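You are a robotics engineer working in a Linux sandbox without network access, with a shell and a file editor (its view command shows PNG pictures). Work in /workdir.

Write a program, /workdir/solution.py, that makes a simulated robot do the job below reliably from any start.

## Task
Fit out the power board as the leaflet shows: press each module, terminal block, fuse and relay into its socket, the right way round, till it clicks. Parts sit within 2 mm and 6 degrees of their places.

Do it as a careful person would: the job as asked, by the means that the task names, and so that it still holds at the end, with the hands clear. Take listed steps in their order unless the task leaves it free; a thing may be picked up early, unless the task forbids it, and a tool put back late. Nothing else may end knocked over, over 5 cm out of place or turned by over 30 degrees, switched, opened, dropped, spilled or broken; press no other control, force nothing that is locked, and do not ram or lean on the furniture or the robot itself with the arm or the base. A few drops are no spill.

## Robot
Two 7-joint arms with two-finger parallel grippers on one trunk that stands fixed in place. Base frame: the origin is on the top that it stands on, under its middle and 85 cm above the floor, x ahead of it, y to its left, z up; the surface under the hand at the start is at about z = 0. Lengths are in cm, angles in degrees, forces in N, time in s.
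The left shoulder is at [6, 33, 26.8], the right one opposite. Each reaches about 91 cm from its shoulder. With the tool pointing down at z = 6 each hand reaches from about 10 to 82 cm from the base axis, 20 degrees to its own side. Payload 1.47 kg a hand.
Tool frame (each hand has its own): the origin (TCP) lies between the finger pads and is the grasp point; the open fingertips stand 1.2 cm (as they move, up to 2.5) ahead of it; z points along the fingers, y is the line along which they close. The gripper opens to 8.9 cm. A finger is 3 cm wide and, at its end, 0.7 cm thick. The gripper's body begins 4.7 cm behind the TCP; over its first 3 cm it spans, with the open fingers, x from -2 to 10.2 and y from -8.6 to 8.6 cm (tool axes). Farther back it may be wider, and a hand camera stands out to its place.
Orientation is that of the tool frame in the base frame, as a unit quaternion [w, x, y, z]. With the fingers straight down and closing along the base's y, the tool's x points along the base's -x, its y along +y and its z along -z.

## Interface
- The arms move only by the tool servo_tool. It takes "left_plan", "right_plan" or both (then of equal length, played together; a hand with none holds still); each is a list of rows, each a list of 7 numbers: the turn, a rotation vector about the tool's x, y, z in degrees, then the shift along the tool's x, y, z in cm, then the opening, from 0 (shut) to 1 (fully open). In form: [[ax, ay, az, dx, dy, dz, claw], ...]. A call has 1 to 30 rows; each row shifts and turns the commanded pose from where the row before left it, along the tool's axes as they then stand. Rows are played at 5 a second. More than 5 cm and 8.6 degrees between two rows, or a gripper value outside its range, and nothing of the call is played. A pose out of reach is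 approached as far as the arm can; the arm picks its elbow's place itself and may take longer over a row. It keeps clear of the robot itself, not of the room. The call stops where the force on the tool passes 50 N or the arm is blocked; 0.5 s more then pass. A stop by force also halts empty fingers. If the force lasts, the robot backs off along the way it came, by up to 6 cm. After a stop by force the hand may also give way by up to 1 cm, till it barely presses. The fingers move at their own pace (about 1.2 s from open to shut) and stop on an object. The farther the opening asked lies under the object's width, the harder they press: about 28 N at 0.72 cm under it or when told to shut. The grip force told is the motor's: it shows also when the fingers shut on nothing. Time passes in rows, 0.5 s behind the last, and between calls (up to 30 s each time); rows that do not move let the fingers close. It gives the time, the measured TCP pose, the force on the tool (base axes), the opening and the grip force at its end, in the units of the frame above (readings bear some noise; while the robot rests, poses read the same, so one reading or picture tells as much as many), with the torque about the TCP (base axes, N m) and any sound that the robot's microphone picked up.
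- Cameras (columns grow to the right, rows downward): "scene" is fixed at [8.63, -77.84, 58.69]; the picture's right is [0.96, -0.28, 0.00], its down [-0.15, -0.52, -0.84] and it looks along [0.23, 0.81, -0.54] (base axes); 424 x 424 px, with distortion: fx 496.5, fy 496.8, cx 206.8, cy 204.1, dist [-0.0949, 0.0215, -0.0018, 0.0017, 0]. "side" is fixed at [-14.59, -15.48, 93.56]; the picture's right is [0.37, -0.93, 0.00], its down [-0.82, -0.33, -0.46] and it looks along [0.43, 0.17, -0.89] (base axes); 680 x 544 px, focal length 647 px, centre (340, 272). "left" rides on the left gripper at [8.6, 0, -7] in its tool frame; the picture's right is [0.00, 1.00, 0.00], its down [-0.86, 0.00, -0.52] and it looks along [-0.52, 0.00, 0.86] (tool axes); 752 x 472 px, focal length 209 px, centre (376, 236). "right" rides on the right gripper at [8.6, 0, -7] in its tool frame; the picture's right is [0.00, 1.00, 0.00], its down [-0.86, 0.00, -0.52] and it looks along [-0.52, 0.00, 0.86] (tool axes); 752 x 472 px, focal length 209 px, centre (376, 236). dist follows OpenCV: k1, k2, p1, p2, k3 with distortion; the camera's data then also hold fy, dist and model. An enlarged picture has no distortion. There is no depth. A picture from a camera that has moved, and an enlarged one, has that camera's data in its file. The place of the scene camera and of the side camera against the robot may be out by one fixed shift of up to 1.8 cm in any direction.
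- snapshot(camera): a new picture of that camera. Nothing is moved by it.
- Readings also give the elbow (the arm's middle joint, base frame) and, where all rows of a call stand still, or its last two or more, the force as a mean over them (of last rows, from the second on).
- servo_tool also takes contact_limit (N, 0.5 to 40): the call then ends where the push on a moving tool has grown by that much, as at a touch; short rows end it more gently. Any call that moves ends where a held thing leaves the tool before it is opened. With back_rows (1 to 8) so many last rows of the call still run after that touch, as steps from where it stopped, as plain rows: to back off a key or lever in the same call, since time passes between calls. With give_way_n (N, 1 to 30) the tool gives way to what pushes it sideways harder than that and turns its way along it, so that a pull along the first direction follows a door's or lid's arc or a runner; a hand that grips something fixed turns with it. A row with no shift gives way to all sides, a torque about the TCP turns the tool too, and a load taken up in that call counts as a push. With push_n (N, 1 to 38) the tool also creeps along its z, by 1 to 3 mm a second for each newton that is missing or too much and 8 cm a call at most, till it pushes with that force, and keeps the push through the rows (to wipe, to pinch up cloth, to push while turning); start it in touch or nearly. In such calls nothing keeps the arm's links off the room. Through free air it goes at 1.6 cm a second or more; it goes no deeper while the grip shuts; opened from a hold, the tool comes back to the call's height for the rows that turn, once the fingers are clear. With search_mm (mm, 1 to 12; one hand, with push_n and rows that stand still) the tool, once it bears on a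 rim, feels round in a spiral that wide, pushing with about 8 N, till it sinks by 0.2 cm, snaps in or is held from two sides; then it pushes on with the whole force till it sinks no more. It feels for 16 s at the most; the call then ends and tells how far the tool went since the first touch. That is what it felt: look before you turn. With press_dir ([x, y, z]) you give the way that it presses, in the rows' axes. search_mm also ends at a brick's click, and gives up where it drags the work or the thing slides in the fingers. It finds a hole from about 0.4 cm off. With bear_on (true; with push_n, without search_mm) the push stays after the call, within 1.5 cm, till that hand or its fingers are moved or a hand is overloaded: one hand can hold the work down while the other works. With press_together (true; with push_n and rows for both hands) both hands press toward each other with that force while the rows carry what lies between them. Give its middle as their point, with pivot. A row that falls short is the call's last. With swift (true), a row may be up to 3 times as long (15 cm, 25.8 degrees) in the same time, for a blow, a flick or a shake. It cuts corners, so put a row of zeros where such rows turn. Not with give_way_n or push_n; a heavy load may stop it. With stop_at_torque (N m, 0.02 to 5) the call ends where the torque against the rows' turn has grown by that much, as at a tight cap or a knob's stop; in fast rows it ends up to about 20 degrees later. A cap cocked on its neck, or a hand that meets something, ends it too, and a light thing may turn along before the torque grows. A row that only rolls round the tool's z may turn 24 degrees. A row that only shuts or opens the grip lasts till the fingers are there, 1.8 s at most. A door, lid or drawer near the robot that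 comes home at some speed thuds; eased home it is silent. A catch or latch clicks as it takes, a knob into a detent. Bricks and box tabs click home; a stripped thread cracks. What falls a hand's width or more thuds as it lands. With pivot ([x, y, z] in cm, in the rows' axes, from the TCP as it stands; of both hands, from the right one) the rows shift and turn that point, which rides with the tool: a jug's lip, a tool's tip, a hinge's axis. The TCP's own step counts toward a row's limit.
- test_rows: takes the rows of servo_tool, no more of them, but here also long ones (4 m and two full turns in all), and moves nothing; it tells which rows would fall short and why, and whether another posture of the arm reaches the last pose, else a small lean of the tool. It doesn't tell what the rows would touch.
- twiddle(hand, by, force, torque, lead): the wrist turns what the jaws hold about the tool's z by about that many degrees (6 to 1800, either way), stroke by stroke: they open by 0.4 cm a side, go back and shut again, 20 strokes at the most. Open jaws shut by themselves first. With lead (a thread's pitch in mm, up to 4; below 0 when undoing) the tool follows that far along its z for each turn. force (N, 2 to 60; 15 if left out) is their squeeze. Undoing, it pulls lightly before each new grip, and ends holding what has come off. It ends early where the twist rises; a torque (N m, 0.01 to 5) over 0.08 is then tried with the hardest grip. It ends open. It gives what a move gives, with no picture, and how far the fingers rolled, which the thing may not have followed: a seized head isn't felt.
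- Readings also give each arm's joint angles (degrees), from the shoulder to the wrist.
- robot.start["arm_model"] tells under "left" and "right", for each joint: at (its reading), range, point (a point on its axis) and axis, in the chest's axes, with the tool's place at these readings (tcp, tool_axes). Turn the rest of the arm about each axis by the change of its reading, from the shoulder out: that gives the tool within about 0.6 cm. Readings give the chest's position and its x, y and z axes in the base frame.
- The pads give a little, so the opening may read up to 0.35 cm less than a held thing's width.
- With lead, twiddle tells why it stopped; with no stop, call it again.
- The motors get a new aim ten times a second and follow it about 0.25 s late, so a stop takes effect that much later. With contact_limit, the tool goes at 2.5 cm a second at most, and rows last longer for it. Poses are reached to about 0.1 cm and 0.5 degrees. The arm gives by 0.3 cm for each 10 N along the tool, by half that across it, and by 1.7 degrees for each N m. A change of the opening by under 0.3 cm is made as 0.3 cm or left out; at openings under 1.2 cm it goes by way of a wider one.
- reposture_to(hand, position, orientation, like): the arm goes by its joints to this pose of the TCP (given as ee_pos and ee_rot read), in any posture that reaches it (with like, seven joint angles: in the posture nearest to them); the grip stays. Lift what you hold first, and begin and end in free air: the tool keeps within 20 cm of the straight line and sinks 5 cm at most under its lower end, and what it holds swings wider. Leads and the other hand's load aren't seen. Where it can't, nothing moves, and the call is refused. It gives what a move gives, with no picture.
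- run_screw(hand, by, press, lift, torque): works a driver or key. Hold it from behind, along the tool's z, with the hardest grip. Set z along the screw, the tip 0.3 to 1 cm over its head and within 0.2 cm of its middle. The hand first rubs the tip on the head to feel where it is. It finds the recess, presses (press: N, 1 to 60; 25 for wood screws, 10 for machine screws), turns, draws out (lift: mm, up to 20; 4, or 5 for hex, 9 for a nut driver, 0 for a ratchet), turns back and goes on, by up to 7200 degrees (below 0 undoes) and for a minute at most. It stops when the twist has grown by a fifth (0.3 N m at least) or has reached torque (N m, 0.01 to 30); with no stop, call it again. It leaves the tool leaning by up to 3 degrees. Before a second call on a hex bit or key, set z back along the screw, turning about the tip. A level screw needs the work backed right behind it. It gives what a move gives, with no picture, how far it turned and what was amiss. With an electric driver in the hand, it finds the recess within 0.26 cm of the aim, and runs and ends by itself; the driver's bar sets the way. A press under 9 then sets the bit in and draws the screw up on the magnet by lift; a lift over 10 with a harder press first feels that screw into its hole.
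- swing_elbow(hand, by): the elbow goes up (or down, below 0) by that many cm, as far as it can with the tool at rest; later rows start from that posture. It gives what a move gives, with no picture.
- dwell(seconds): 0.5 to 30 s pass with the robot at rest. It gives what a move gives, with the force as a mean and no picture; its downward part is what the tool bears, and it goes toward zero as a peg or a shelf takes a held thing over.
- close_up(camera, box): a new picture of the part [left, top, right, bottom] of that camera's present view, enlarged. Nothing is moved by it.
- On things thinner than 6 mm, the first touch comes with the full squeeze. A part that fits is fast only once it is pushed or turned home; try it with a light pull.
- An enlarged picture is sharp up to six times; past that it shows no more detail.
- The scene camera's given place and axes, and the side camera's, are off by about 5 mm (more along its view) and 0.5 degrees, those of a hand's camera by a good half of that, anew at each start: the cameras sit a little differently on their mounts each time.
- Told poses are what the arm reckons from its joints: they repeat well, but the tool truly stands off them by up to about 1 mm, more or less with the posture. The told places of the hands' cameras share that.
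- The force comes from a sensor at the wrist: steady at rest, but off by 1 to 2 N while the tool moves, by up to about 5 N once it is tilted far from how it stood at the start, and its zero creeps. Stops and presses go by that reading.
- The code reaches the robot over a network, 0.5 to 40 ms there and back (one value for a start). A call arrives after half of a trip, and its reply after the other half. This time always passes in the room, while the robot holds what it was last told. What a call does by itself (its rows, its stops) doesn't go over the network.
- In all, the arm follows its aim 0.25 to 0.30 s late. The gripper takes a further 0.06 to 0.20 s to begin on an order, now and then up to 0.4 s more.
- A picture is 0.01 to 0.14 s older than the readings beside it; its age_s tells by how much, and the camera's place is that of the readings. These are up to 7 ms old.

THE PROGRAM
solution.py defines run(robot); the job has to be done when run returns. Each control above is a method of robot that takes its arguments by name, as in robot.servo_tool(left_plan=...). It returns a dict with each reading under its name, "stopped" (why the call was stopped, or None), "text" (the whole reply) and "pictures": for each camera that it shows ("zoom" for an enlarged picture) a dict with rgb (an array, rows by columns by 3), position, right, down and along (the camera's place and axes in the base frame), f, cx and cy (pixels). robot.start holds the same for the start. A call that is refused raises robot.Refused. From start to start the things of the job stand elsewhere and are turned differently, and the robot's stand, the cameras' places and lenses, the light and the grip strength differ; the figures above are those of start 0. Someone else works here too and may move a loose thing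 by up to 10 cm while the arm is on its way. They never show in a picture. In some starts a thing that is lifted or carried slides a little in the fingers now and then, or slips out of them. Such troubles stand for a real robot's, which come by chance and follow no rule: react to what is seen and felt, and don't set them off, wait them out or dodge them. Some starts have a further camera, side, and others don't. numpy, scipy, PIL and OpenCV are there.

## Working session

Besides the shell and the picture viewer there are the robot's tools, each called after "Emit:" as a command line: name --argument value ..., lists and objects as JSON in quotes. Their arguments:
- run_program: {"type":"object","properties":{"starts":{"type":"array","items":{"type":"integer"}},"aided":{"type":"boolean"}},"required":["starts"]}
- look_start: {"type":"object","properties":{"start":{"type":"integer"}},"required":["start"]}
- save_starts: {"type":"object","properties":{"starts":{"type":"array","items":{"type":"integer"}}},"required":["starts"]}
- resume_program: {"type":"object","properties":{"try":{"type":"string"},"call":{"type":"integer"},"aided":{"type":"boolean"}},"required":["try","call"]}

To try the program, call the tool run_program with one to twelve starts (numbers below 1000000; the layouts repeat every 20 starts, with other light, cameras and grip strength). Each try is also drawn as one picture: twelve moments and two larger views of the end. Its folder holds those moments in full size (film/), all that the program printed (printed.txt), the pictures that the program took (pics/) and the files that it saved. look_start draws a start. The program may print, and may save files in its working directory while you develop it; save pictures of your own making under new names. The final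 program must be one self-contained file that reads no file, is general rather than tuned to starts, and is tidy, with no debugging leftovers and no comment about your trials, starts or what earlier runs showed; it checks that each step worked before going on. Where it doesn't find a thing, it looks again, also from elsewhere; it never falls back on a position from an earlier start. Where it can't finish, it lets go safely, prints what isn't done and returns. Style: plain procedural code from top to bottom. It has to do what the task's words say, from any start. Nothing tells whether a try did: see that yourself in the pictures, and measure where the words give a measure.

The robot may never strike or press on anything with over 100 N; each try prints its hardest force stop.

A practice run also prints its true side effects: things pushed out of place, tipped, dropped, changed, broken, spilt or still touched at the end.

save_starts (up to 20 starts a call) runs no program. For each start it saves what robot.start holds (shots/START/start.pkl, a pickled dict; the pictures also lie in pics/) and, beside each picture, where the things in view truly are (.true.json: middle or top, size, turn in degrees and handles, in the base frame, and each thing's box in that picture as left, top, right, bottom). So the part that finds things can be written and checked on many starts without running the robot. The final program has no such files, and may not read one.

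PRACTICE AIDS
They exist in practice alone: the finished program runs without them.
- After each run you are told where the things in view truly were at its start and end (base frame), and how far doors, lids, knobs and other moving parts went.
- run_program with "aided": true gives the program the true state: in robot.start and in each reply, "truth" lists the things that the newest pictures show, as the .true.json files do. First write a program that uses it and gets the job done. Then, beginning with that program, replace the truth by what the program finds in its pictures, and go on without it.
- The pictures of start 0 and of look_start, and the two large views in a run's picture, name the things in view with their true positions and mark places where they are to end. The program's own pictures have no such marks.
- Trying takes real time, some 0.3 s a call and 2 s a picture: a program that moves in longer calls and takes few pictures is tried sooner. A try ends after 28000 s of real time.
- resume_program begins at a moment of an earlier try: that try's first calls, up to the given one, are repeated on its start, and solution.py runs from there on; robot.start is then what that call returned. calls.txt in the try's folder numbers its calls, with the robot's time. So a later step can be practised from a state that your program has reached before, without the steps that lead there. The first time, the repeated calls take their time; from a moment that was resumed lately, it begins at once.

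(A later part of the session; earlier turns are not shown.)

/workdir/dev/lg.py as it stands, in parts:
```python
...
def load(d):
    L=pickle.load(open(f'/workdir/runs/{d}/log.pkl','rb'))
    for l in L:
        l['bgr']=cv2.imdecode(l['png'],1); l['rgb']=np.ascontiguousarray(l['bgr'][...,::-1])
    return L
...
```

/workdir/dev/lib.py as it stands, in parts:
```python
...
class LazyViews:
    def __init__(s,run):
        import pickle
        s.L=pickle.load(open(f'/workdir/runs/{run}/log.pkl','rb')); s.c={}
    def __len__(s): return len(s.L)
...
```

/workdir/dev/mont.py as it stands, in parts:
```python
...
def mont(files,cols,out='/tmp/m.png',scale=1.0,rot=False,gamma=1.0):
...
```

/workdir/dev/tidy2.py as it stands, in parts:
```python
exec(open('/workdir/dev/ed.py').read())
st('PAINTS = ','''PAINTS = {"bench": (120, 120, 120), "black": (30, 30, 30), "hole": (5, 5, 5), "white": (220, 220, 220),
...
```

```bash
cd /workdir && cat src/m_run.py
```

```text
# ---------------------------------------- the job

ATTEMPTS = 16


def set_up(robot):
    """The record of all that is known about the robot and the bench."""
    cell = Record(robot=robot, now=robot.start, arms=[], site=None, board=None, board_lost=True,
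                  bench=unseen_bench_solids(), parts=parts_list(), loose=[], failed=[], random=np.random.default_rng(0))
    for name, side in (("right", -1), ("left", 1)):
        model = robot.start["arm_model"][name]
        arm = Record(name=name, side=side, shoulder=np.add(model["point"][1], robot.start["chest position"]),
                     signs=np.array([round(model["axis"][0][2]), 1] * 4)[:7], opening=WIDEST, asked=WIDEST, load=None,
                     mount=NOMINAL_MOUNT, zero=np.zeros(7), white=np.ones(3))
        arm.aim, arm.at_rest = reckoned(cell, arm), arm_solids(arm, REST, WIDEST)
        arm.eye_bias = told_tool(robot.start["pictures"][name])[:3, 3] - arm.aim[:3, 3]
        cell.arms.append(arm)
    cell.arms[0].other, cell.arms[1].other = cell.arms[::-1]
    cell.stand, cell.berth = stand_solids(cell.arms), berth_solids(cell.arms)
    return cell


def back_off(cell, arm):
    """Brings a hand clear of the other hand and of the bench. What will not come along is let go."""
    note_loss(cell, arm)
    if arm.load and arm.other.load:
        release(cell, arm)
    if not arm.load and arm.opening < 1.3:
        set_fingers(cell, arm, 1.3)
    T = tool(cell, arm)
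    if apart(T, tool(cell, arm.other))[0] < 10 and not arm.load and T[2, 3] > 7:
        glide(cell, arm, T @ shift(z=-7), 1.5, contact_limit=12)
    elif T[2, 3] < 11.5:
        stopped = glide(cell, arm, shift(z=12 - T[2, 3]) @ T, 1.5, contact_limit=12)
        if arm.load and stopped not in (None, OUT_OF_REACH):
            release(cell, arm)
        if stopped:
            glide(cell, arm, backed_off(tool(cell, arm)), 1.5, contact_limit=12)


def recover(cell):
    """Leaves both hands empty and clear after a setback. What one of them still holds is put down in the open."""
    for lay_down in (put_down, put_down, set_down_here):
        try:
            settle(cell, 1.5)
            for arm in sorted(cell.arms, key=lambda arm: arm.load is not None):
                back_off(cell, arm)
            for arm in cell.arms:
                if arm.load:
                    lay_down(cell, arm)
            return
        except Exception as setback:
            print(f"Setback while clearing the hands: {setback}")


def survey(cell):
    """Finds the board and takes a first look at the parts to both sides of it."""
    cell.site, cell.board_lost = None, True
    for arm in cell.arms:
        x, _, z = tool(cell, arm)[:3, 3]
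        for way in (shift(z=max(arm.shoulder[2] + 3 - z, 0)), shift(x=min(DRAWN_BACK - x, 0))):
            if way[:3, 3].any():
                glide(cell, arm, way @ aim(cell, arm), 2.5)
    find_board(cell)
    calibrate(cell)
    for side in (1, -1):
        scan(cell, cell.board[1, 3] + 20 * side, 0)


def make_room(cell, thing):
    """Moves a neighbour that keeps the fingers from a part well away from it. Returns whether there was one to move."""
    other = in_the_way(cell, thing)
    other = other and inspect(cell, other)
    pinching = other and plan_pinch(cell, other)
    if pinching:
        pick_up(cell, other, pinching, pinch)
        put_down(cell, pinching.arm, [middle_of(thing)])
    return bool(pinching)


def bring_out(cell, thing, stuck):
    """Makes a part that lies awkwardly easier to get at: lifts or slides it into the open, or moves its neighbour."""
    pinching, tucked = plan_pinch(cell, thing), way_from_under(cell, thing).any()
    sliding = None if pinching and tucked else plan_drag(cell, thing)
    if pinching and not (sliding and sliding.cost < pinching.cost):
        pick_up(cell, thing, pinching, pinch)
        return put_down(cell, pinching.arm)
    if (tucked or stuck or not sliding) and make_room(cell, thing):
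        return
    if not sliding:
        raise Setback(f"neither hand can get at the {thing.kind.name}")
    drag(cell, thing, sliding)


def fit_once(cell, part, thing, attempt):
    """Fits the part, or else makes it easier to get at."""
    stuck = attempt % 3 == 2 and sum(np.linalg.norm(T[:3, 3] - middle_of(thing)) < 4.5 for _, T in cell.failed) > 1
    least_firmness = 0.1 if part.shifted else 0.2
    plan = None if stuck else plan_direct(cell, part, thing) or plan_handover(cell, part, thing, least_firmness)
    if plan is None:
        part.shifted = True
        return bring_out(cell, thing, stuck)
    arm = plan.arm
    pick_up(cell, thing, plan)
    if plan.taking:
        hand_over(cell, arm, plan)
        arm = arm.other
    else:
        check_hold(cell, arm)
    see_home(cell, arm, part, put_in(cell, arm, part))


def fit_part(cell, part):
    """Finds and fits one part, looking over the bench again after each setback."""
    seen = [middle_of(thing)[1] for thing in cell.loose if thing.kind is part.kind]
    part.last_seen, cell.failed, afresh = np.mean(seen or cell.board[1, 3]), [], False
    for attempt in range(ATTEMPTS):
        try:
            if afresh or cell.board_lost:
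                find_board(cell)
            thing = find(cell, part, afresh) or find(cell, part, True)
            if thing is None:
                print(f"The {part.kind.name} is not to be found.")
                return
            fit_once(cell, part, thing, attempt)
            afresh = False
        except Exception as setback:
            print(f"Setback with the {part.kind.name}: {setback}")
            afresh = True
            recover(cell)
        if part.fitted:
            return


def withdraw(cell):
    """Takes both hands away from the bench."""
    for arm in cell.arms * 2:
        try:
            park(cell, arm)
        except Exception as setback:
            print(f"Setback while withdrawing: {setback}")
            recover(cell)


def run(robot):
    """Looks over the bench, fits the parts in order, comes back to any that are left, and tells how it went."""
    cell = set_up(robot)
    for _ in range(3):
        try:
            survey(cell)
            break
        except Exception as setback:
            print(f"Setback while looking over the bench: {setback}")
            cell.board = None
            recover(cell)
    for part in cell.parts * 2:
        if cell.board is not None and not part.fitted:
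            fit_part(cell, part)
    withdraw(cell)
    missing = [part.kind.name for part in cell.parts if not part.fitted]
    print("Not done: " + ", ".join(missing) if missing else "All parts are in their sockets.")
```

```bash
cd /workdir && awk '$1>560 && $1<800' runs/037_start207/calls.txt | awk '{printf "%s:%s:%s ", $1,$2,substr($4,1,5)}' | cut -c1-5200; echo; cat dev/mont.py | head -30
```

```text
561:799.6:close 562:800.7:dwell 563:800.8:close 564:802.0:dwell 565:802.0:close 566:804.9:servo 567:805.9:dwell 568:805.9:close 569:806.8:servo 570:808.2:servo 571:809.5:servo 572:810.7:servo 573:814.0:servo 574:815.0:dwell 575:815.0:close 576:817.4:repos 577:819.6:repos 578:821.4:repos 579:822.4:dwell 580:822.5:close 581:822.6:close 582:825.1:servo 583:826.1:dwell 584:826.1:close 585:826.2:close 586:827.2:servo 587:829.0:servo 588:829.7:servo 589:830.5:servo 590:831.2:servo 591:832.0:servo 592:832.7:servo 593:833.5:servo 594:834.2:servo 595:835.0:servo 596:835.7:servo 597:836.9:servo 598:838.6:servo 599:839.5:servo 600:841.6:repos 601:842.7:dwell 602:842.7:close 603:844.8:repos 604:847.9:repos 605:849.4:repos 606:850.5:dwell 607:850.5:close 608:853.2:repos 609:855.3:repos 610:856.5:servo 611:857.8:repos 612:859.8:repos 613:861.2:repos 614:862.2:dwell 615:862.2:close 616:865.4:servo 617:866.4:dwell 618:866.4:close 619:867.5:servo 620:869.9:servo 621:871.2:servo 622:872.4:servo 623:873.5:servo 624:874.5:dwell 625:874.5:close 626:876.3:repos 627:877.3:dwell 628:877.3:close 629:877.5:close 630:879.8:servo 631:880.8:dwell 632:880.8:close 633:880.9:close 634:881.9:servo 635:883.8:servo 636:884.5:servo 637:885.3:servo 638:886.0:servo 639:886.8:servo 640:887.5:servo 641:888.2:servo 642:889.0:servo 643:889.8:servo 644:890.5:servo 645:891.2:servo 646:892.0:servo 647:892.7:servo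 648:893.5:servo 649:894.2:servo 650:895.0:servo 651:895.7:servo 652:896.5:servo 653:897.6:servo 654:899.4:servo 655:900.3:servo 656:901.7:repos 657:902.8:dwell 658:902.8:close 659:906.0:repos 660:907.0:dwell 661:907.1:close 662:911.7:servo 663:913.2:repos 664:914.2:dwell 665:914.2:close 666:916.9:servo 667:918.0:dwell 668:918.0:close 669:920.2:dwell 670:923.3:servo 671:925.8:repos 672:928.3:repos 673:929.3:dwell 674:929.3:close 675:929.7:close 676:932.9:repos 677:936.5:repos 678:937.5:dwell 679:937.5:close 680:939.0:close 681:941.8:repos 682:942.8:dwell 683:942.8:close 684:943.4:close 685:948.7:repos 686:952.0:repos 687:953.0:dwell 688:953.0:close 689:953.4:close 690:954.9:repos 691:955.9:dwell 692:956.0:close 693:957.1:close 694:959.6:repos 695:960.6:dwell 696:960.6:close 697:960.7:close 698:964.7:repos 699:965.8:dwell 700:965.8:close 701:967.2:repos 702:969.0:repos 703:970.1:dwell 704:970.1:close 705:972.7:repos 706:975.1:repos 707:976.1:dwell 708:976.1:close 709:978.1:repos 710:979.9:repos 711:981.2:repos 712:982.9:repos 713:985.9:repos 714:986.9:dwell 715:986.9:close 716:991.5:repos 717:994.3:repos 718:995.4:dwell 719:995.4:close 720:996.6:repos 721:998.5:repos 722:999.6:dwell 723:999.6:close 724:1001.6:repos 725:1003.5:repos 726:1005.1:repos 727:1006.1:dwell 728:1006.1:close 729:1007.0:close 730:1009.9:repos 731:1010.9:dwell 732:1010.9:close 733:1012.1:repos 734:1013.2:dwell 735:1013.2:close 736:1015.1:repos 737:1016.1:dwell 738:1016.1:close 739:1017.9:repos 740:1018.9:dwell 741:1018.9:close 742:1021.5:repos 743:1022.5:dwell 744:1022.6:close 745:1024.7:repos 746:1025.7:dwell 747:1025.7:close 748:1028.7:repos 749:1029.7:dwell 750:1029.7:close 751:1030.4:close 752:1033.2:repos 753:1034.3:dwell 754:1034.3:close 755:1037.5:repos 756:1038.5:dwell 757:1038.6:close 758:1040.7:repos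 759:1041.7:dwell 760:1041.7:close 761:1044.5:servo 762:1047.0:repos 763:1048.0:dwell 764:1048.0:close 765:1050.4:servo 766:1051.4:dwell 767:1051.4:close 768:1052.4:servo 769:1054.7:servo 770:1056.1:servo 771:1057.2:servo 772:1058.4:servo 773:1059.4:dwell 774:1059.4:close 775:1060.8:repos 776:1061.8:dwell 777:1061.8:close 778:1062.0:close 779:1064.1:dwell 780:1066.7:repos 781:1069.5:servo 782:1070.6:servo 783:1074.3:servo 784:1077.1:repos 785:1078.1:dwell 786:1078.2:close 787:1078.6:close 788:1081.9:repos 789:1084.8:repos 790:1086.1:repos 791:1087.1:dwell 792:1087.1:close 793:1087.5:close 794:1091.5:repos 795:1092.5:dwell 796:1092.5:close 797:1095.5:repos 798:1096.5:dwell 799:1096.5:close 

import sys,cv2,numpy as np
def mont(files,cols,out='/tmp/m.png',scale=1.0,rot=False,gamma=1.0):
    ims=[cv2.imread(f) if isinstance(f,str) else f for f in files]
    ims=[cv2.resize(i,None,fx=scale,fy=scale,interpolation=cv2.INTER_AREA) for i in ims]
    if rot: ims=[i[::-1,::-1] for i in ims]
    H=max(i.shape[0] for i in ims);W=max(i.shape[1] for i in ims)
    rows=(len(ims)+cols-1)//cols
    M=np.zeros((rows*H,cols*W,3),np.uint8)
    for k,i in enumerate(ims): M[k//cols*H:k//cols*H+i.shape[0],k%cols*W:k%cols*W+i.shape[1]]=i
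    if gamma!=1: M=(255*(M/255.)**gamma).astype(np.uint8)
    cv2.imwrite(out,M)
if __name__=='__main__':
    import argparse
    a=argparse.ArgumentParser();a.add_argument('f',nargs='+');a.add_argument('-c',type=int,default=2);a.add_argument('-s',type=float,default=1);a.add_argument('-r',action='store_true');a.add_argument('-g',type=float,default=1);a.add_argument('-o',default='/tmp/m.png')
    a=a.parse_args(); mont(a.f,a.c,a.o,a.s,a.r,a.g)
```

```bash
cd /workdir && cat src/l_fit.py
```

```text
# ---------------------------------------- putting a part in


def board_nearby(cell, arm, part):
    """The board's pose as this arm has it in its present posture; the board has a little play in its brackets."""
    view = look(cell, arm, carry(cell.board, part.seat[:3, 3]), 6.5)
    view.blockers += fitted_covers(cell, cell.board)
    view.blockers.append((part.kind.model, held(cell, arm) if arm.load else cell.board @ part.seat))
    board, support = fit_pose(BOARD, cell.board, [view], (0.1, 0.1, 0.05, 0.05, 0.05, 0.3),
                              (0.25, 0.15, 0.1, 0.06, 0.03), cell.board @ part.seat)
    if support < 0.22:
        cell.board_lost = True
        raise Setback("the power board is not where it was")
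    return board


def try_socket(cell, arm, kind, seat, aside):
    """Sets the held part on its socket and presses, hard only once it begins to sink. Returns whether it clicked."""
    home, clicked = seat @ inverse(arm.load.in_hand) @ shift(x=aside), False
    move(cell, arm, shift(z=kind.pins + 0.3) @ home, 0.5, contact_limit=4)
    unloaded = reading(cell, arm, "wrist_force")
    glide(cell, arm, shift(z=0.2) @ home, 0.1, contact_limit=3)
    touched = tool(cell, arm)
    if arm.load:
        clicked = press(cell, arm, TRIAL_PRESS, unloaded, home[2, 3] - 0.3)
    sinks = tool(cell, arm)[2, 3] < max(touched[2, 3] - 0.15, home[2, 3] + kind.pins - 0.25)
    strays = np.linalg.norm((tool(cell, arm) - touched)[:2, 3]) > 0.3
    if arm.load and not clicked and sinks and not strays:
        clicked = press(cell, arm, HARDEST_PRESS, unloaded, home[2, 3] - 0.3)
    glide(cell, arm, tool(cell, arm))
    return clicked


def put_in(cell, arm, part):
    """Lines the held part up over its socket, presses it in and lets go. Returns whether it clicked."""
    kind, load, seats = part.kind, arm.load, seats_of(cell, part)
    if not visit(cell, arm, [shift(z=6.5) @ seat @ inverse(load.in_hand) for seat in seats]):
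        cell.failed += [(arm, seat @ inverse(load.in_hand)) for seat in seats]
        raise Setback(f"the {arm.name} arm finds no way to the {kind.name}'s socket")
    park(cell, arm.other)
    on_board_as = inverse(cell.board) @ min(seats, key=lambda seat: apart(seat, held(cell, arm))[1])
    check_hold(cell, arm)
    seat = board_nearby(cell, arm, part) @ on_board_as
    for aside in (0, -0.12, 0.12, 0, -0.24, 0.24):
        move(cell, arm, shift(z=kind.pins + 1.2) @ seat @ inverse(load.in_hand), 1.5, contact_limit=5)
        check_hold(cell, arm)
        seat = board_nearby(cell, arm, part) @ on_board_as
        clicked = try_socket(cell, arm, kind, seat, aside)
        if arm.load is None:
            move(cell, arm, shift(z=3) @ aim(cell, arm), 1.0)
            set_fingers(cell, arm, load.grip.opening)
            return clicked
        if not clicked:
            check_hold(cell, arm)
        if clicked or (inverse(seat) @ held(cell, arm))[2, 3] < kind.pins - 0.3:
            open_and_leave(cell, arm, 3)
            return clicked
    raise Setback(f"the {kind.name} does not enter its socket")


def standing_in_socket(cell, arm, part):
    """Looks at the socket. Returns the part's pose there against its seat, or None if it is not seen to stand in it."""
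    settle(cell)
    board, kind = board_nearby(cell, arm, part), part.kind
    view = view_of(cell, arm, kind, board @ part.seat, [(BOARD, board)] + fitted_covers(cell, board))
    fits = [track(cell, kind, [view], board @ part.seat @ shift(z=height), [(0.02, 0.02, 0.15, 2, 2, 1)], board[:3, :3])
            for height in (0, 0.7 * kind.pins)]
    lens = evidence_about(view, carry(board @ part.seat, kind.middle))
    T, merit = max(fits, key=lambda fit: exact_score(kind, lens, fit[0])[0])
    return inverse(board @ part.seat) @ T if merit > 0.27 else None


def press_from_above(cell, arm, part):
    """Presses a part that stands in its socket home with the shut fingertips. Returns whether it clicked."""
    kind, seat = part.kind, cell.board @ part.seat
    move(cell, arm, shift(z=4) @ aim(cell, arm))
    set_fingers(cell, arm, 0)
    solids = np.concatenate([fixed_solids(cell), placed(seat, kind.solids)])
    homes = [seat @ shift(z=kind.top + fingertip(0)) @ turn(z=yaw) @ DOWN for yaw in range(0, 360, 90)]
    homes = [T for T in homes if gaps(moved(T, hand_shape(0.0).tips), solids).min() > -0.05
             and cost_at(cell, arm, T, 0, solids)[0] < np.inf]
    if not visit(cell, arm, [shift(z=6.5) @ T for T in homes]):
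        raise Setback(f"the {arm.name} hand finds no way to press on the {kind.name}")
    settle(cell)
    home = board_nearby(cell, arm, part) @ inverse(cell.board) @ min(homes, key=lambda T: apart(T, tool(cell, arm))[1])
    move(cell, arm, shift(z=kind.pins + 0.5) @ home, 1.0, contact_limit=4)
    unloaded = reading(cell, arm, "wrist_force")
    glide(cell, arm, home, 0.1, contact_limit=3)
    clicked = press(cell, arm, HARDEST_PRESS, unloaded, home[2, 3] - 0.3)
    move(cell, arm, shift(z=3) @ tool(cell, arm), 1.0)
    set_fingers(cell, arm, 3.5)
    return clicked


def see_home(cell, arm, part, clicked):
    """Makes sure that the part is home, and presses it once more if it did not click."""
    part.fitted = clicked
    if not clicked and standing_in_socket(cell, arm, part) is not None:
        part.fitted = press_from_above(cell, arm, part)
    if not part.fitted:
        standing = standing_in_socket(cell, arm, part)
        part.fitted = standing is not None and abs(standing[2, 3]) < 0.12 and apart(standing, np.eye(4))[1] < 4
    move(cell, arm, shift(z=4.5) @ aim(cell, arm))
    if not part.fitted:
        raise Setback(f"the {part.kind.name} did not go home")
```

```bash
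cd /workdir/runs/037_start207/pics && python3 ../../../dev/mont.py 633_zoom.png 658_zoom.png 661_zoom.png 665_zoom.png 668_zoom.png 674_zoom.png 675_zoom.png 679_zoom.png 680_zoom.png -c 3 -s 0.6 -g 0.75; for n in 633 658 661 665 668 674 675 679 680; do python3 -c "
import json;d=json.load(open('${n}_zoom.json'));print($n,d['position'],d['along'],d['f'])"; done
```

```text
[ WARN:0@0.016] global loadsave.cpp:275 findDecoder imread_('633_zoom.png'): can't open/read file: check file path/integrity
[ WARN:0@0.016] global loadsave.cpp:275 findDecoder imread_('658_zoom.png'): can't open/read file: check file path/integrity
[ WARN:0@0.016] global loadsave.cpp:275 findDecoder imread_('661_zoom.png'): can't open/read file: check file path/integrity
[ WARN:0@0.016] global loadsave.cpp:275 findDecoder imread_('665_zoom.png'): can't open/read file: check file path/integrity
[ WARN:0@0.016] global loadsave.cpp:275 findDecoder imread_('668_zoom.png'): can't open/read file: check file path/integrity
[ WARN:0@0.016] global loadsave.cpp:275 findDecoder imread_('674_zoom.png'): can't open/read file: check file path/integrity
[ WARN:0@0.016] global loadsave.cpp:275 findDecoder imread_('675_zoom.png'): can't open/read file: check file path/integrity
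[ WARN:0@0.016] global loadsave.cpp:275 findDecoder imread_('679_zoom.png'): can't open/read file: check file path/integrity
[ WARN:0@0.016] global loadsave.cpp:275 findDecoder imread_('680_zoom.png'): can't open/read file: check file path/integrity
Traceback (most recent call last):
  File "/workdir/runs/037_start207/pics/../../../dev/mont.py", line 15, in <module>
    a=a.parse_args(); mont(a.f,a.c,a.o,a.s,a.r,a.g)
                      ~~~~^^^^^^^^^^^^^^^^^^^^^^^^^
  File "/workdir/runs/037_start207/pics/../../../dev/mont.py", line 4, in mont
    ims=[cv2.resize(i,None,fx=scale,fy=scale,interpolation=cv2.INTER_AREA) for i in ims]
         ~~~~~~~~~~^^^^^^^^^^^^^^^^^^^^^^^^^^^^^^^^^^^^^^^^^^^^^^^^^^^^^^^
cv2.error: OpenCV(4.12.0) /io/opencv/modules/imgproc/src/resize.cpp:4208: error: (-215:Assertion failed) !ssize.empty() in function 'resize'

Traceback (most recent call last):
  File "<string>", line 2, in <module>
    import json;d=json.load(open('633_zoom.json'));print(633,d['position'],d['along'],d['f'])
                            ~~~~^^^^^^^^^^^^^^^^^
FileNotFoundError: [Errno 2] No such file or directory: '633_zoom.json'
Traceback (most recent call last):
  File "<string>", line 2, in <module>
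    import json;d=json.load(open('658_zoom.json'));print(658,d['position'],d['along'],d['f'])
                            ~~~~^^^^^^^^^^^^^^^^^
FileNotFoundError: [Errno 2] No such file or directory: '658_zoom.json'
Traceback (most recent call last):
  File "<string>", line 2, in <module>
    import json;d=json.load(open('661_zoom.json'));print(661,d['position'],d['along'],d['f'])
                            ~~~~^^^^^^^^^^^^^^^^^
FileNotFoundError: [Errno 2] No such file or directory: '661_zoom.json'
Traceback (most recent call last):
  File "<string>", line 2, in <module>
    import json;d=json.load(open('665_zoom.json'));print(665,d['position'],d['along'],d['f'])
                            ~~~~^^^^^^^^^^^^^^^^^
FileNotFoundError: [Errno 2] No such file or directory: '665_zoom.json'
Traceback (most recent call last):
  File "<string>", line 2, in <module>
    import json;d=json.load(open('668_zoom.json'));print(668,d['position'],d['along'],d['f'])
                            ~~~~^^^^^^^^^^^^^^^^^
FileNotFoundError: [Errno 2] No such file or directory: '668_zoom.json'
Traceback (most recent call last):
  File "<string>", line 2, in <module>
    import json;d=json.load(open('674_zoom.json'));print(674,d['position'],d['along'],d['f'])
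                            ~~~~^^^^^^^^^^^^^^^^^
FileNotFoundError: [Errno 2] No such file or directory: '674_zoom.json'
Traceback (most recent call last):
  File "<string>", line 2, in <module>
    import json;d=json.load(open('675_zoom.json'));print(675,d['position'],d['along'],d['f'])
                            ~~~~^^^^^^^^^^^^^^^^^
FileNotFoundError: [Errno 2] No such file or directory: '675_zoom.json'
Traceback (most recent call last):
  File "<string>", line 2, in <module>
    import json;d=json.load(open('679_zoom.json'));print(679,d['position'],d['along'],d['f'])
                            ~~~~^^^^^^^^^^^^^^^^^
FileNotFoundError: [Errno 2] No such file or directory: '679_zoom.json'
Traceback (most recent call last):
  File "<string>", line 2, in <module>
    import json;d=json.load(open('680_zoom.json'));print(680,d['position'],d['along'],d['f'])
                            ~~~~^^^^^^^^^^^^^^^^^
FileNotFoundError: [Errno 2] No such file or directory: '680_zoom.json'
```

View /tmp/m.png

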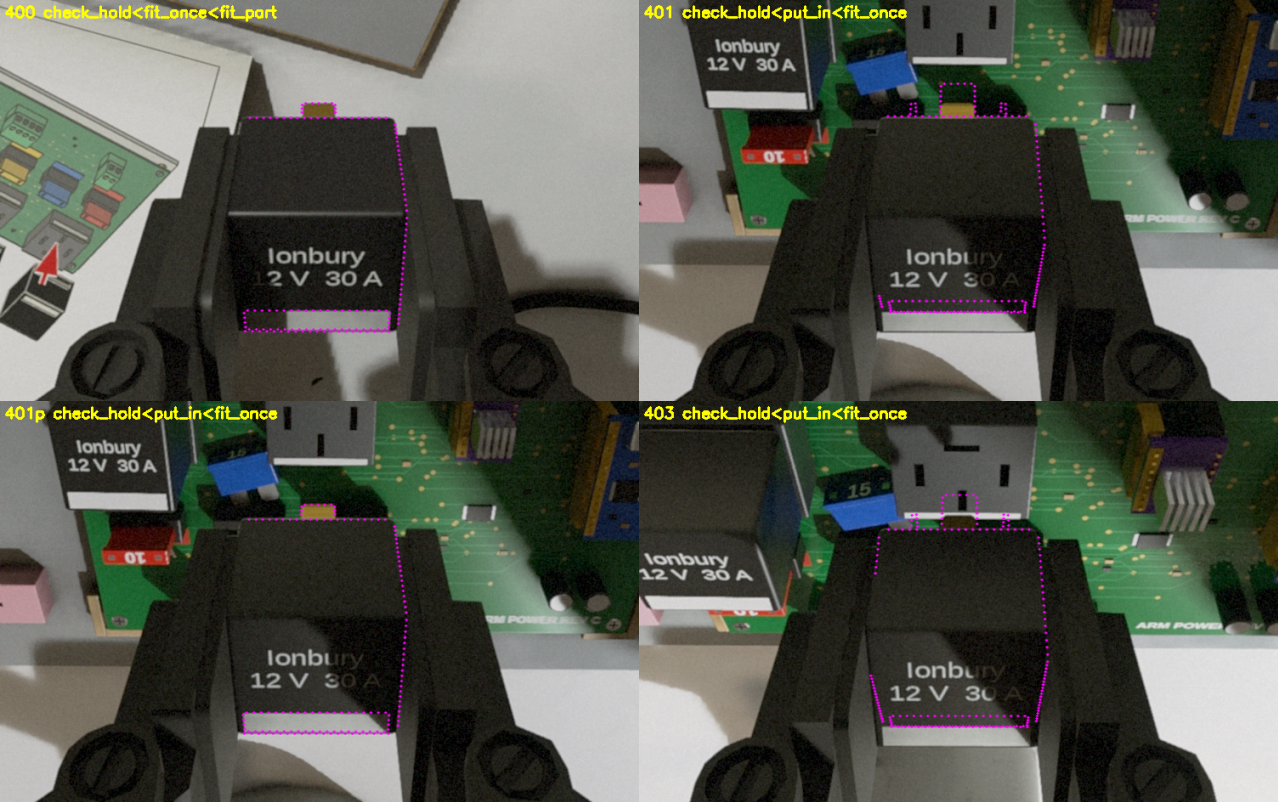

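```bash
cd /workdir/runs/037_start207/pics && ls | grep png | sed 's/_zoom.png//' | sort -n | awk '$1>600 && $1<760' | tr '\n' ' '; echo; grep close_up ../calls.txt | awk '$1>600 && $1<760{printf "%s ", $1}'; echo; grep -c close_up ../calls.txt; ls | grep -c png;  grep close_up ../calls.txt | head -12 | awk '{printf "%s ", $1}'
```

```text
604 612 614 616 619 626 631 632 636 637 654 659 667 670 678 681 682 685 686 711 714 718 722 728 729 733 734 737 738 742 743 746 747 750 751 755 759 
602 607 615 618 625 628 629 632 633 658 661 665 668 674 675 679 680 683 684 688 689 692 693 696 697 700 704 708 715 719 723 728 729 732 735 738 741 744 747 750 751 754 757 
508
512
9 12 13 16 19 23 28 31 34 40 41 44 
```

```bash
cd /workdir && cat > dev/pc.py <<'E'
"""pc.py RUN call call ... | a-b : montage of the pictures of these close_up calls"""
import sys,os,json,cv2,numpy as np
sys.path.insert(0,'/workdir/dev')
from mont import mont
run=sys.argv[1]; d=f'/workdir/runs/{run}'
calls=[(int(l.split()[0]),float(l.split()[1])) for l in open(d+'/calls.txt') if 'close_up' in l]
pics=sorted([f for f in os.listdir(d+'/pics') if f.endswith('zoom.png')],key=lambda f:int(f.split('_')[0]))
want=[]
for a in sys.argv[2:]:
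    if '-' in a:
        lo,hi=map(int,a.split('-')); want+=[c for c,_ in calls if lo<=c<=hi]
    else: want.append(int(a))
ims=[]
for c in want:
    k=[x for x,_ in calls].index(c)
    im=cv2.imread(f'{d}/pics/{pics[k]}'); j=json.load(open(f'{d}/pics/{pics[k][:-4]}.json'))
    im=(255*(im/255.)**0.75).astype(np.uint8)
    im=cv2.resize(im,(500,int(500*im.shape[0]/im.shape[1])),interpolation=cv2.INTER_AREA) if im.shape[0]/im.shape[1]<0.75 else cv2.resize(im,(int(375*im.shape[1]/im.shape[0]),375),interpolation=cv2.INTER_AREA)
    cv2.putText(im,f'{c} {calls[k][1]:.0f}s',(4,18),0,0.6,(0,255,255),2)
    print(c,j['position'],np.round(j['along'],2))
    ims.append(im)
mont(ims,3)
E
python3 dev/pc.py 037_start207 633-680
```

```text
633 [31.08, 12.35, 15.55] [ 0.   -0.53 -0.85]
658 [27.67, 20.68, 17.75] [ 0.26 -0.45 -0.85]
661 [38.01, 15.37, 17.71] [-0.52 -0.   -0.86]
665 [37.98, 26.53, 20.61] [-0.09 -0.06 -0.99]
668 [39.76, 27.64, 15.72] [-0.09 -0.06 -0.99]
674 [19.15, -5.96, 35.09] [ 0.52 -0.   -0.85]
675 [19.15, -5.96, 35.09] [ 0.52 -0.   -0.85]
679 [23.17, 26.22, 35.28] [ 0.4   0.   -0.92]
680 [23.17, 26.22, 35.28] [ 0.4   0.   -0.92]
```

View /tmp/m.png

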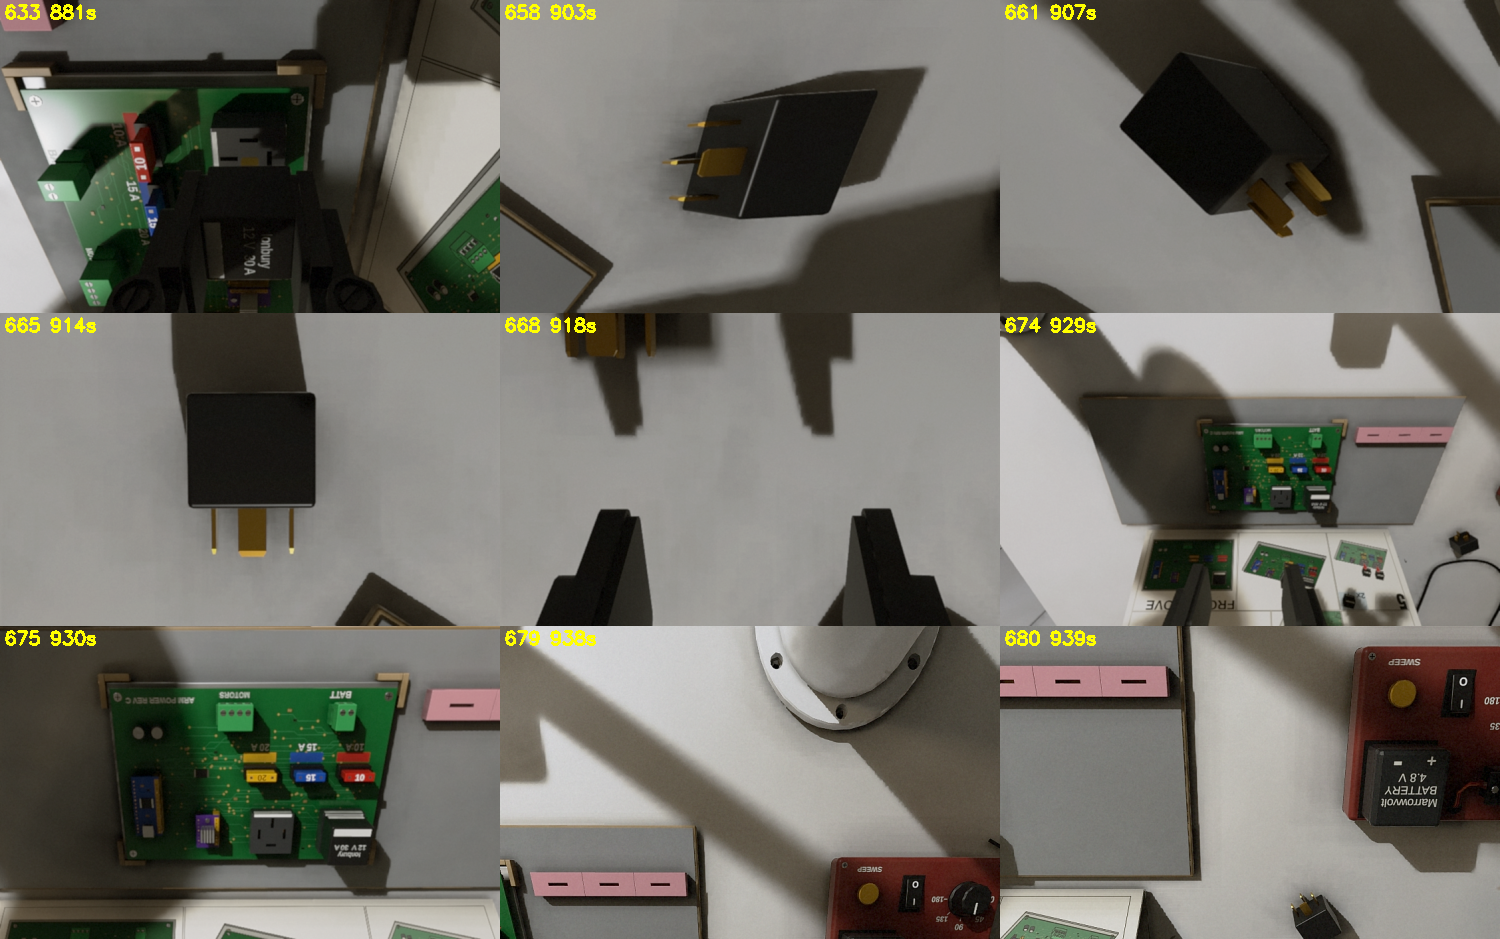

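```bash
cd /workdir && python3 dev/pc.py 037_start207 683-728 | head -20
```

```text
683 [16.26, 7.88, 35.3] [ 0.4   0.   -0.92]
684 [16.26, 7.88, 35.3] [ 0.4   0.   -0.92]
688 [22.73, -14.3, 35.04] [ 0.4  -0.   -0.92]
689 [22.73, -14.3, 35.04] [ 0.4  -0.   -0.92]
692 [22.75, -33.33, 35.01] [ 0.4   0.   -0.92]
693 [22.75, -33.33, 35.01] [ 0.4   0.   -0.92]
696 [15.75, -3.38, 34.97] [ 0.4   0.   -0.92]
697 [15.75, -3.38, 34.97] [ 0.4   0.   -0.92]
700 [34.69, -9.91, 19.16] [ 0.   -0.59 -0.81]
704 [34.81, -30.09, 19.09] [ 0.45 -0.26 -0.86]
708 [23.77, -37.42, 17.13] [ 0.26  0.45 -0.85]
715 [13.97, -20.15, 17.52] [ 0.52 -0.   -0.86]
719 [40.56, 11.26, 19.59] [-0.15 -0.26 -0.95]
723 [44.93, 27.09, 19.54] [-0.56 -0.32 -0.76]
728 [22.48, -2.89, 34.98] [ 0.   -0.39 -0.92]
```

View /tmp/m.png

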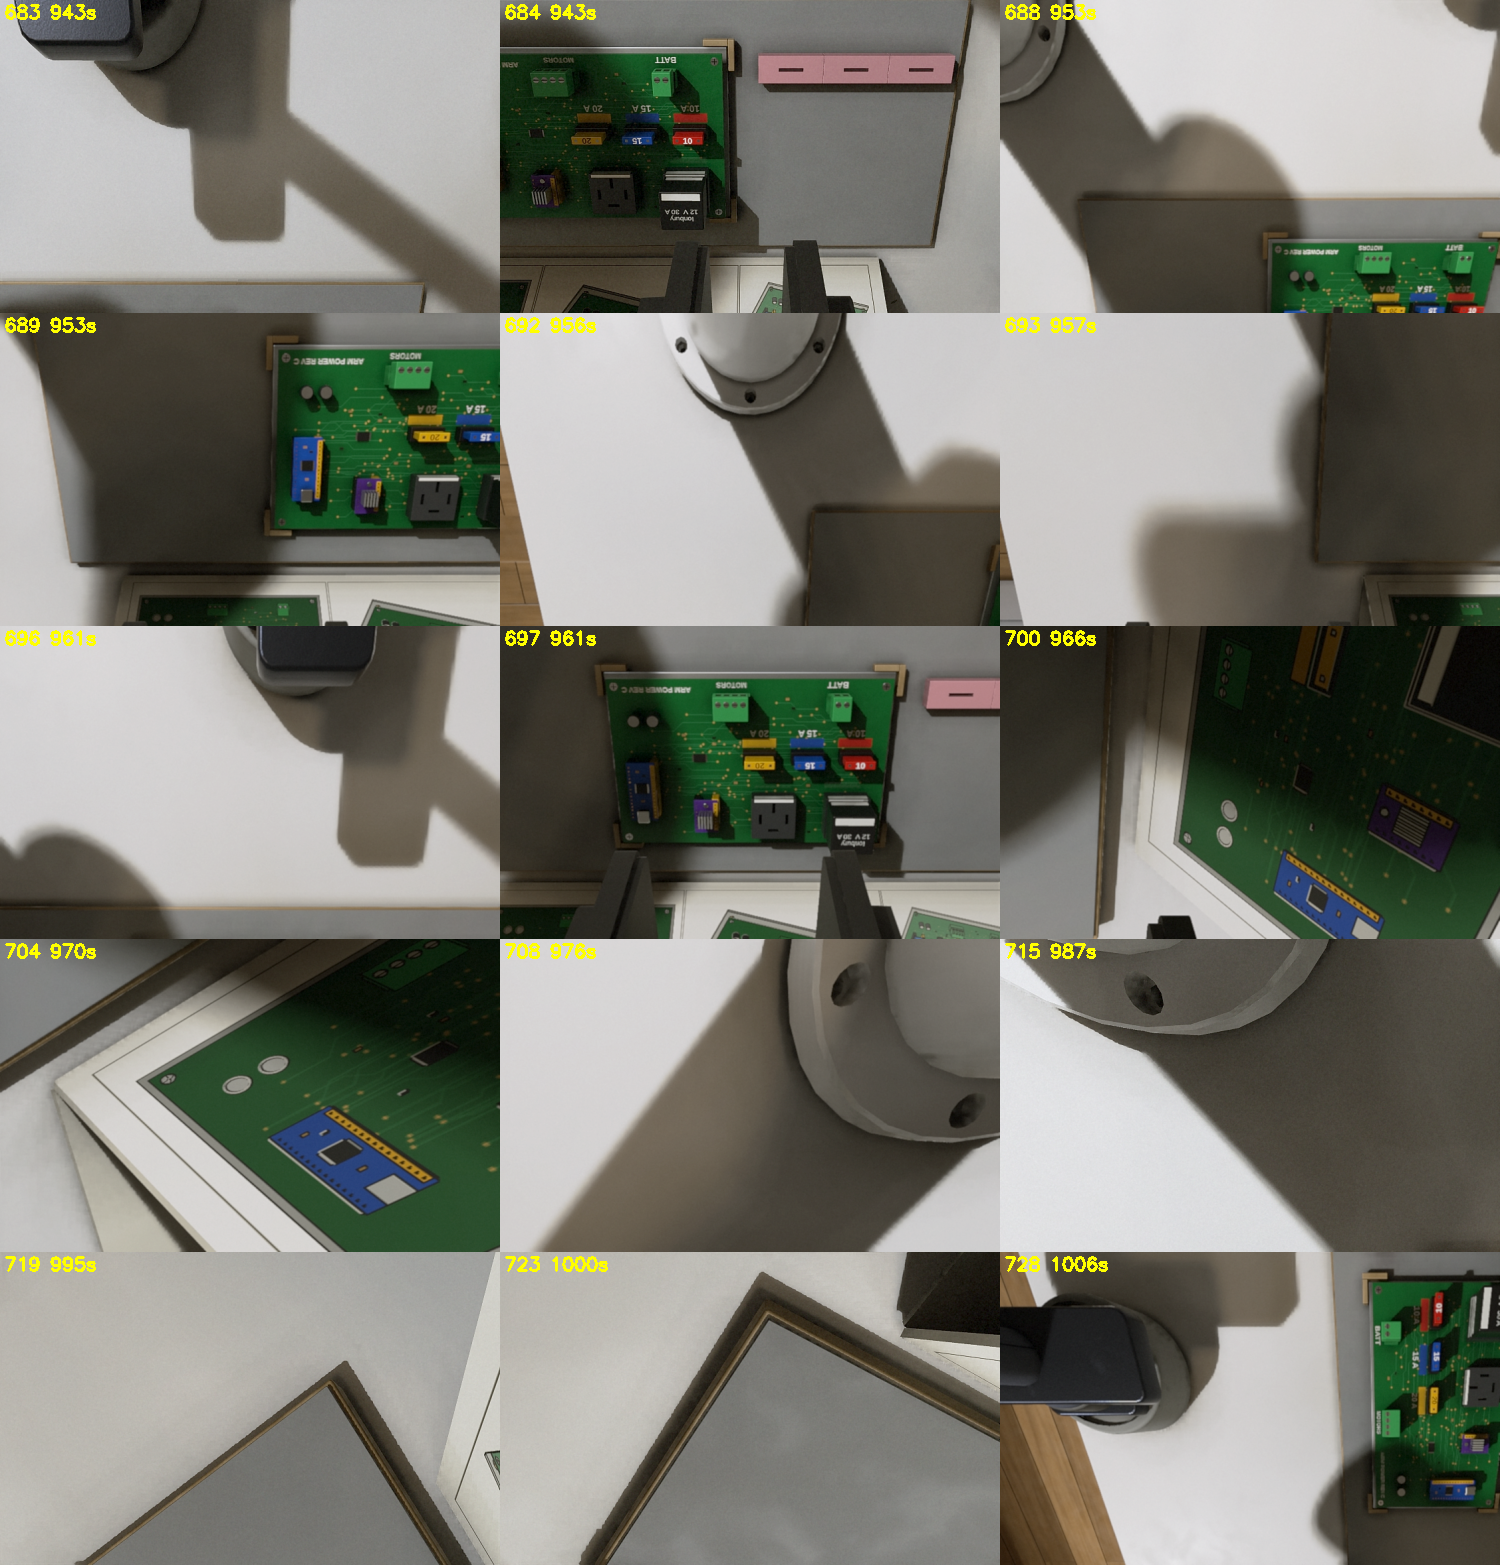

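```bash
cd /workdir && python3 dev/pc.py 037_start207 741-790 | head -20
```

```text
741 [34.83, 14.47, 19.07] [-0.26 -0.45 -0.85]
744 [41.32, 7.96, 18.89] [-0.26 -0.45 -0.85]
747 [24.16, 17.65, 18.95] [-0.   -0.59 -0.81]
750 [22.58, -22.89, 34.92] [ 0.   -0.4  -0.92]
751 [22.58, -22.89, 34.91] [ 0.   -0.4  -0.92]
754 [20.85, 9.53, 21.37] [ 0.3  -0.51 -0.8 ]
757 [42.37, 4.27, 21.4] [-0.51 -0.3  -0.81]
760 [38.93, -9.02, 17.77] [-0.67  0.39 -0.63]
764 [31.34, 12.24, 20.62] [-0.01 -0.52 -0.85]
767 [31.21, 12.22, 16.26] [-0.01 -0.52 -0.85]
774 [31.18, 12.12, 20.72] [-0.01 -0.51 -0.86]
777 [31.1, 7.41, 19.69] [-0.   -0.52 -0.85]
778 [31.1, 7.41, 19.69] [-0.   -0.52 -0.85]
786 [19.18, -5.87, 35.02] [ 0.52 -0.01 -0.85]
787 [19.17, -5.87, 35.02] [ 0.52 -0.01 -0.85]
```

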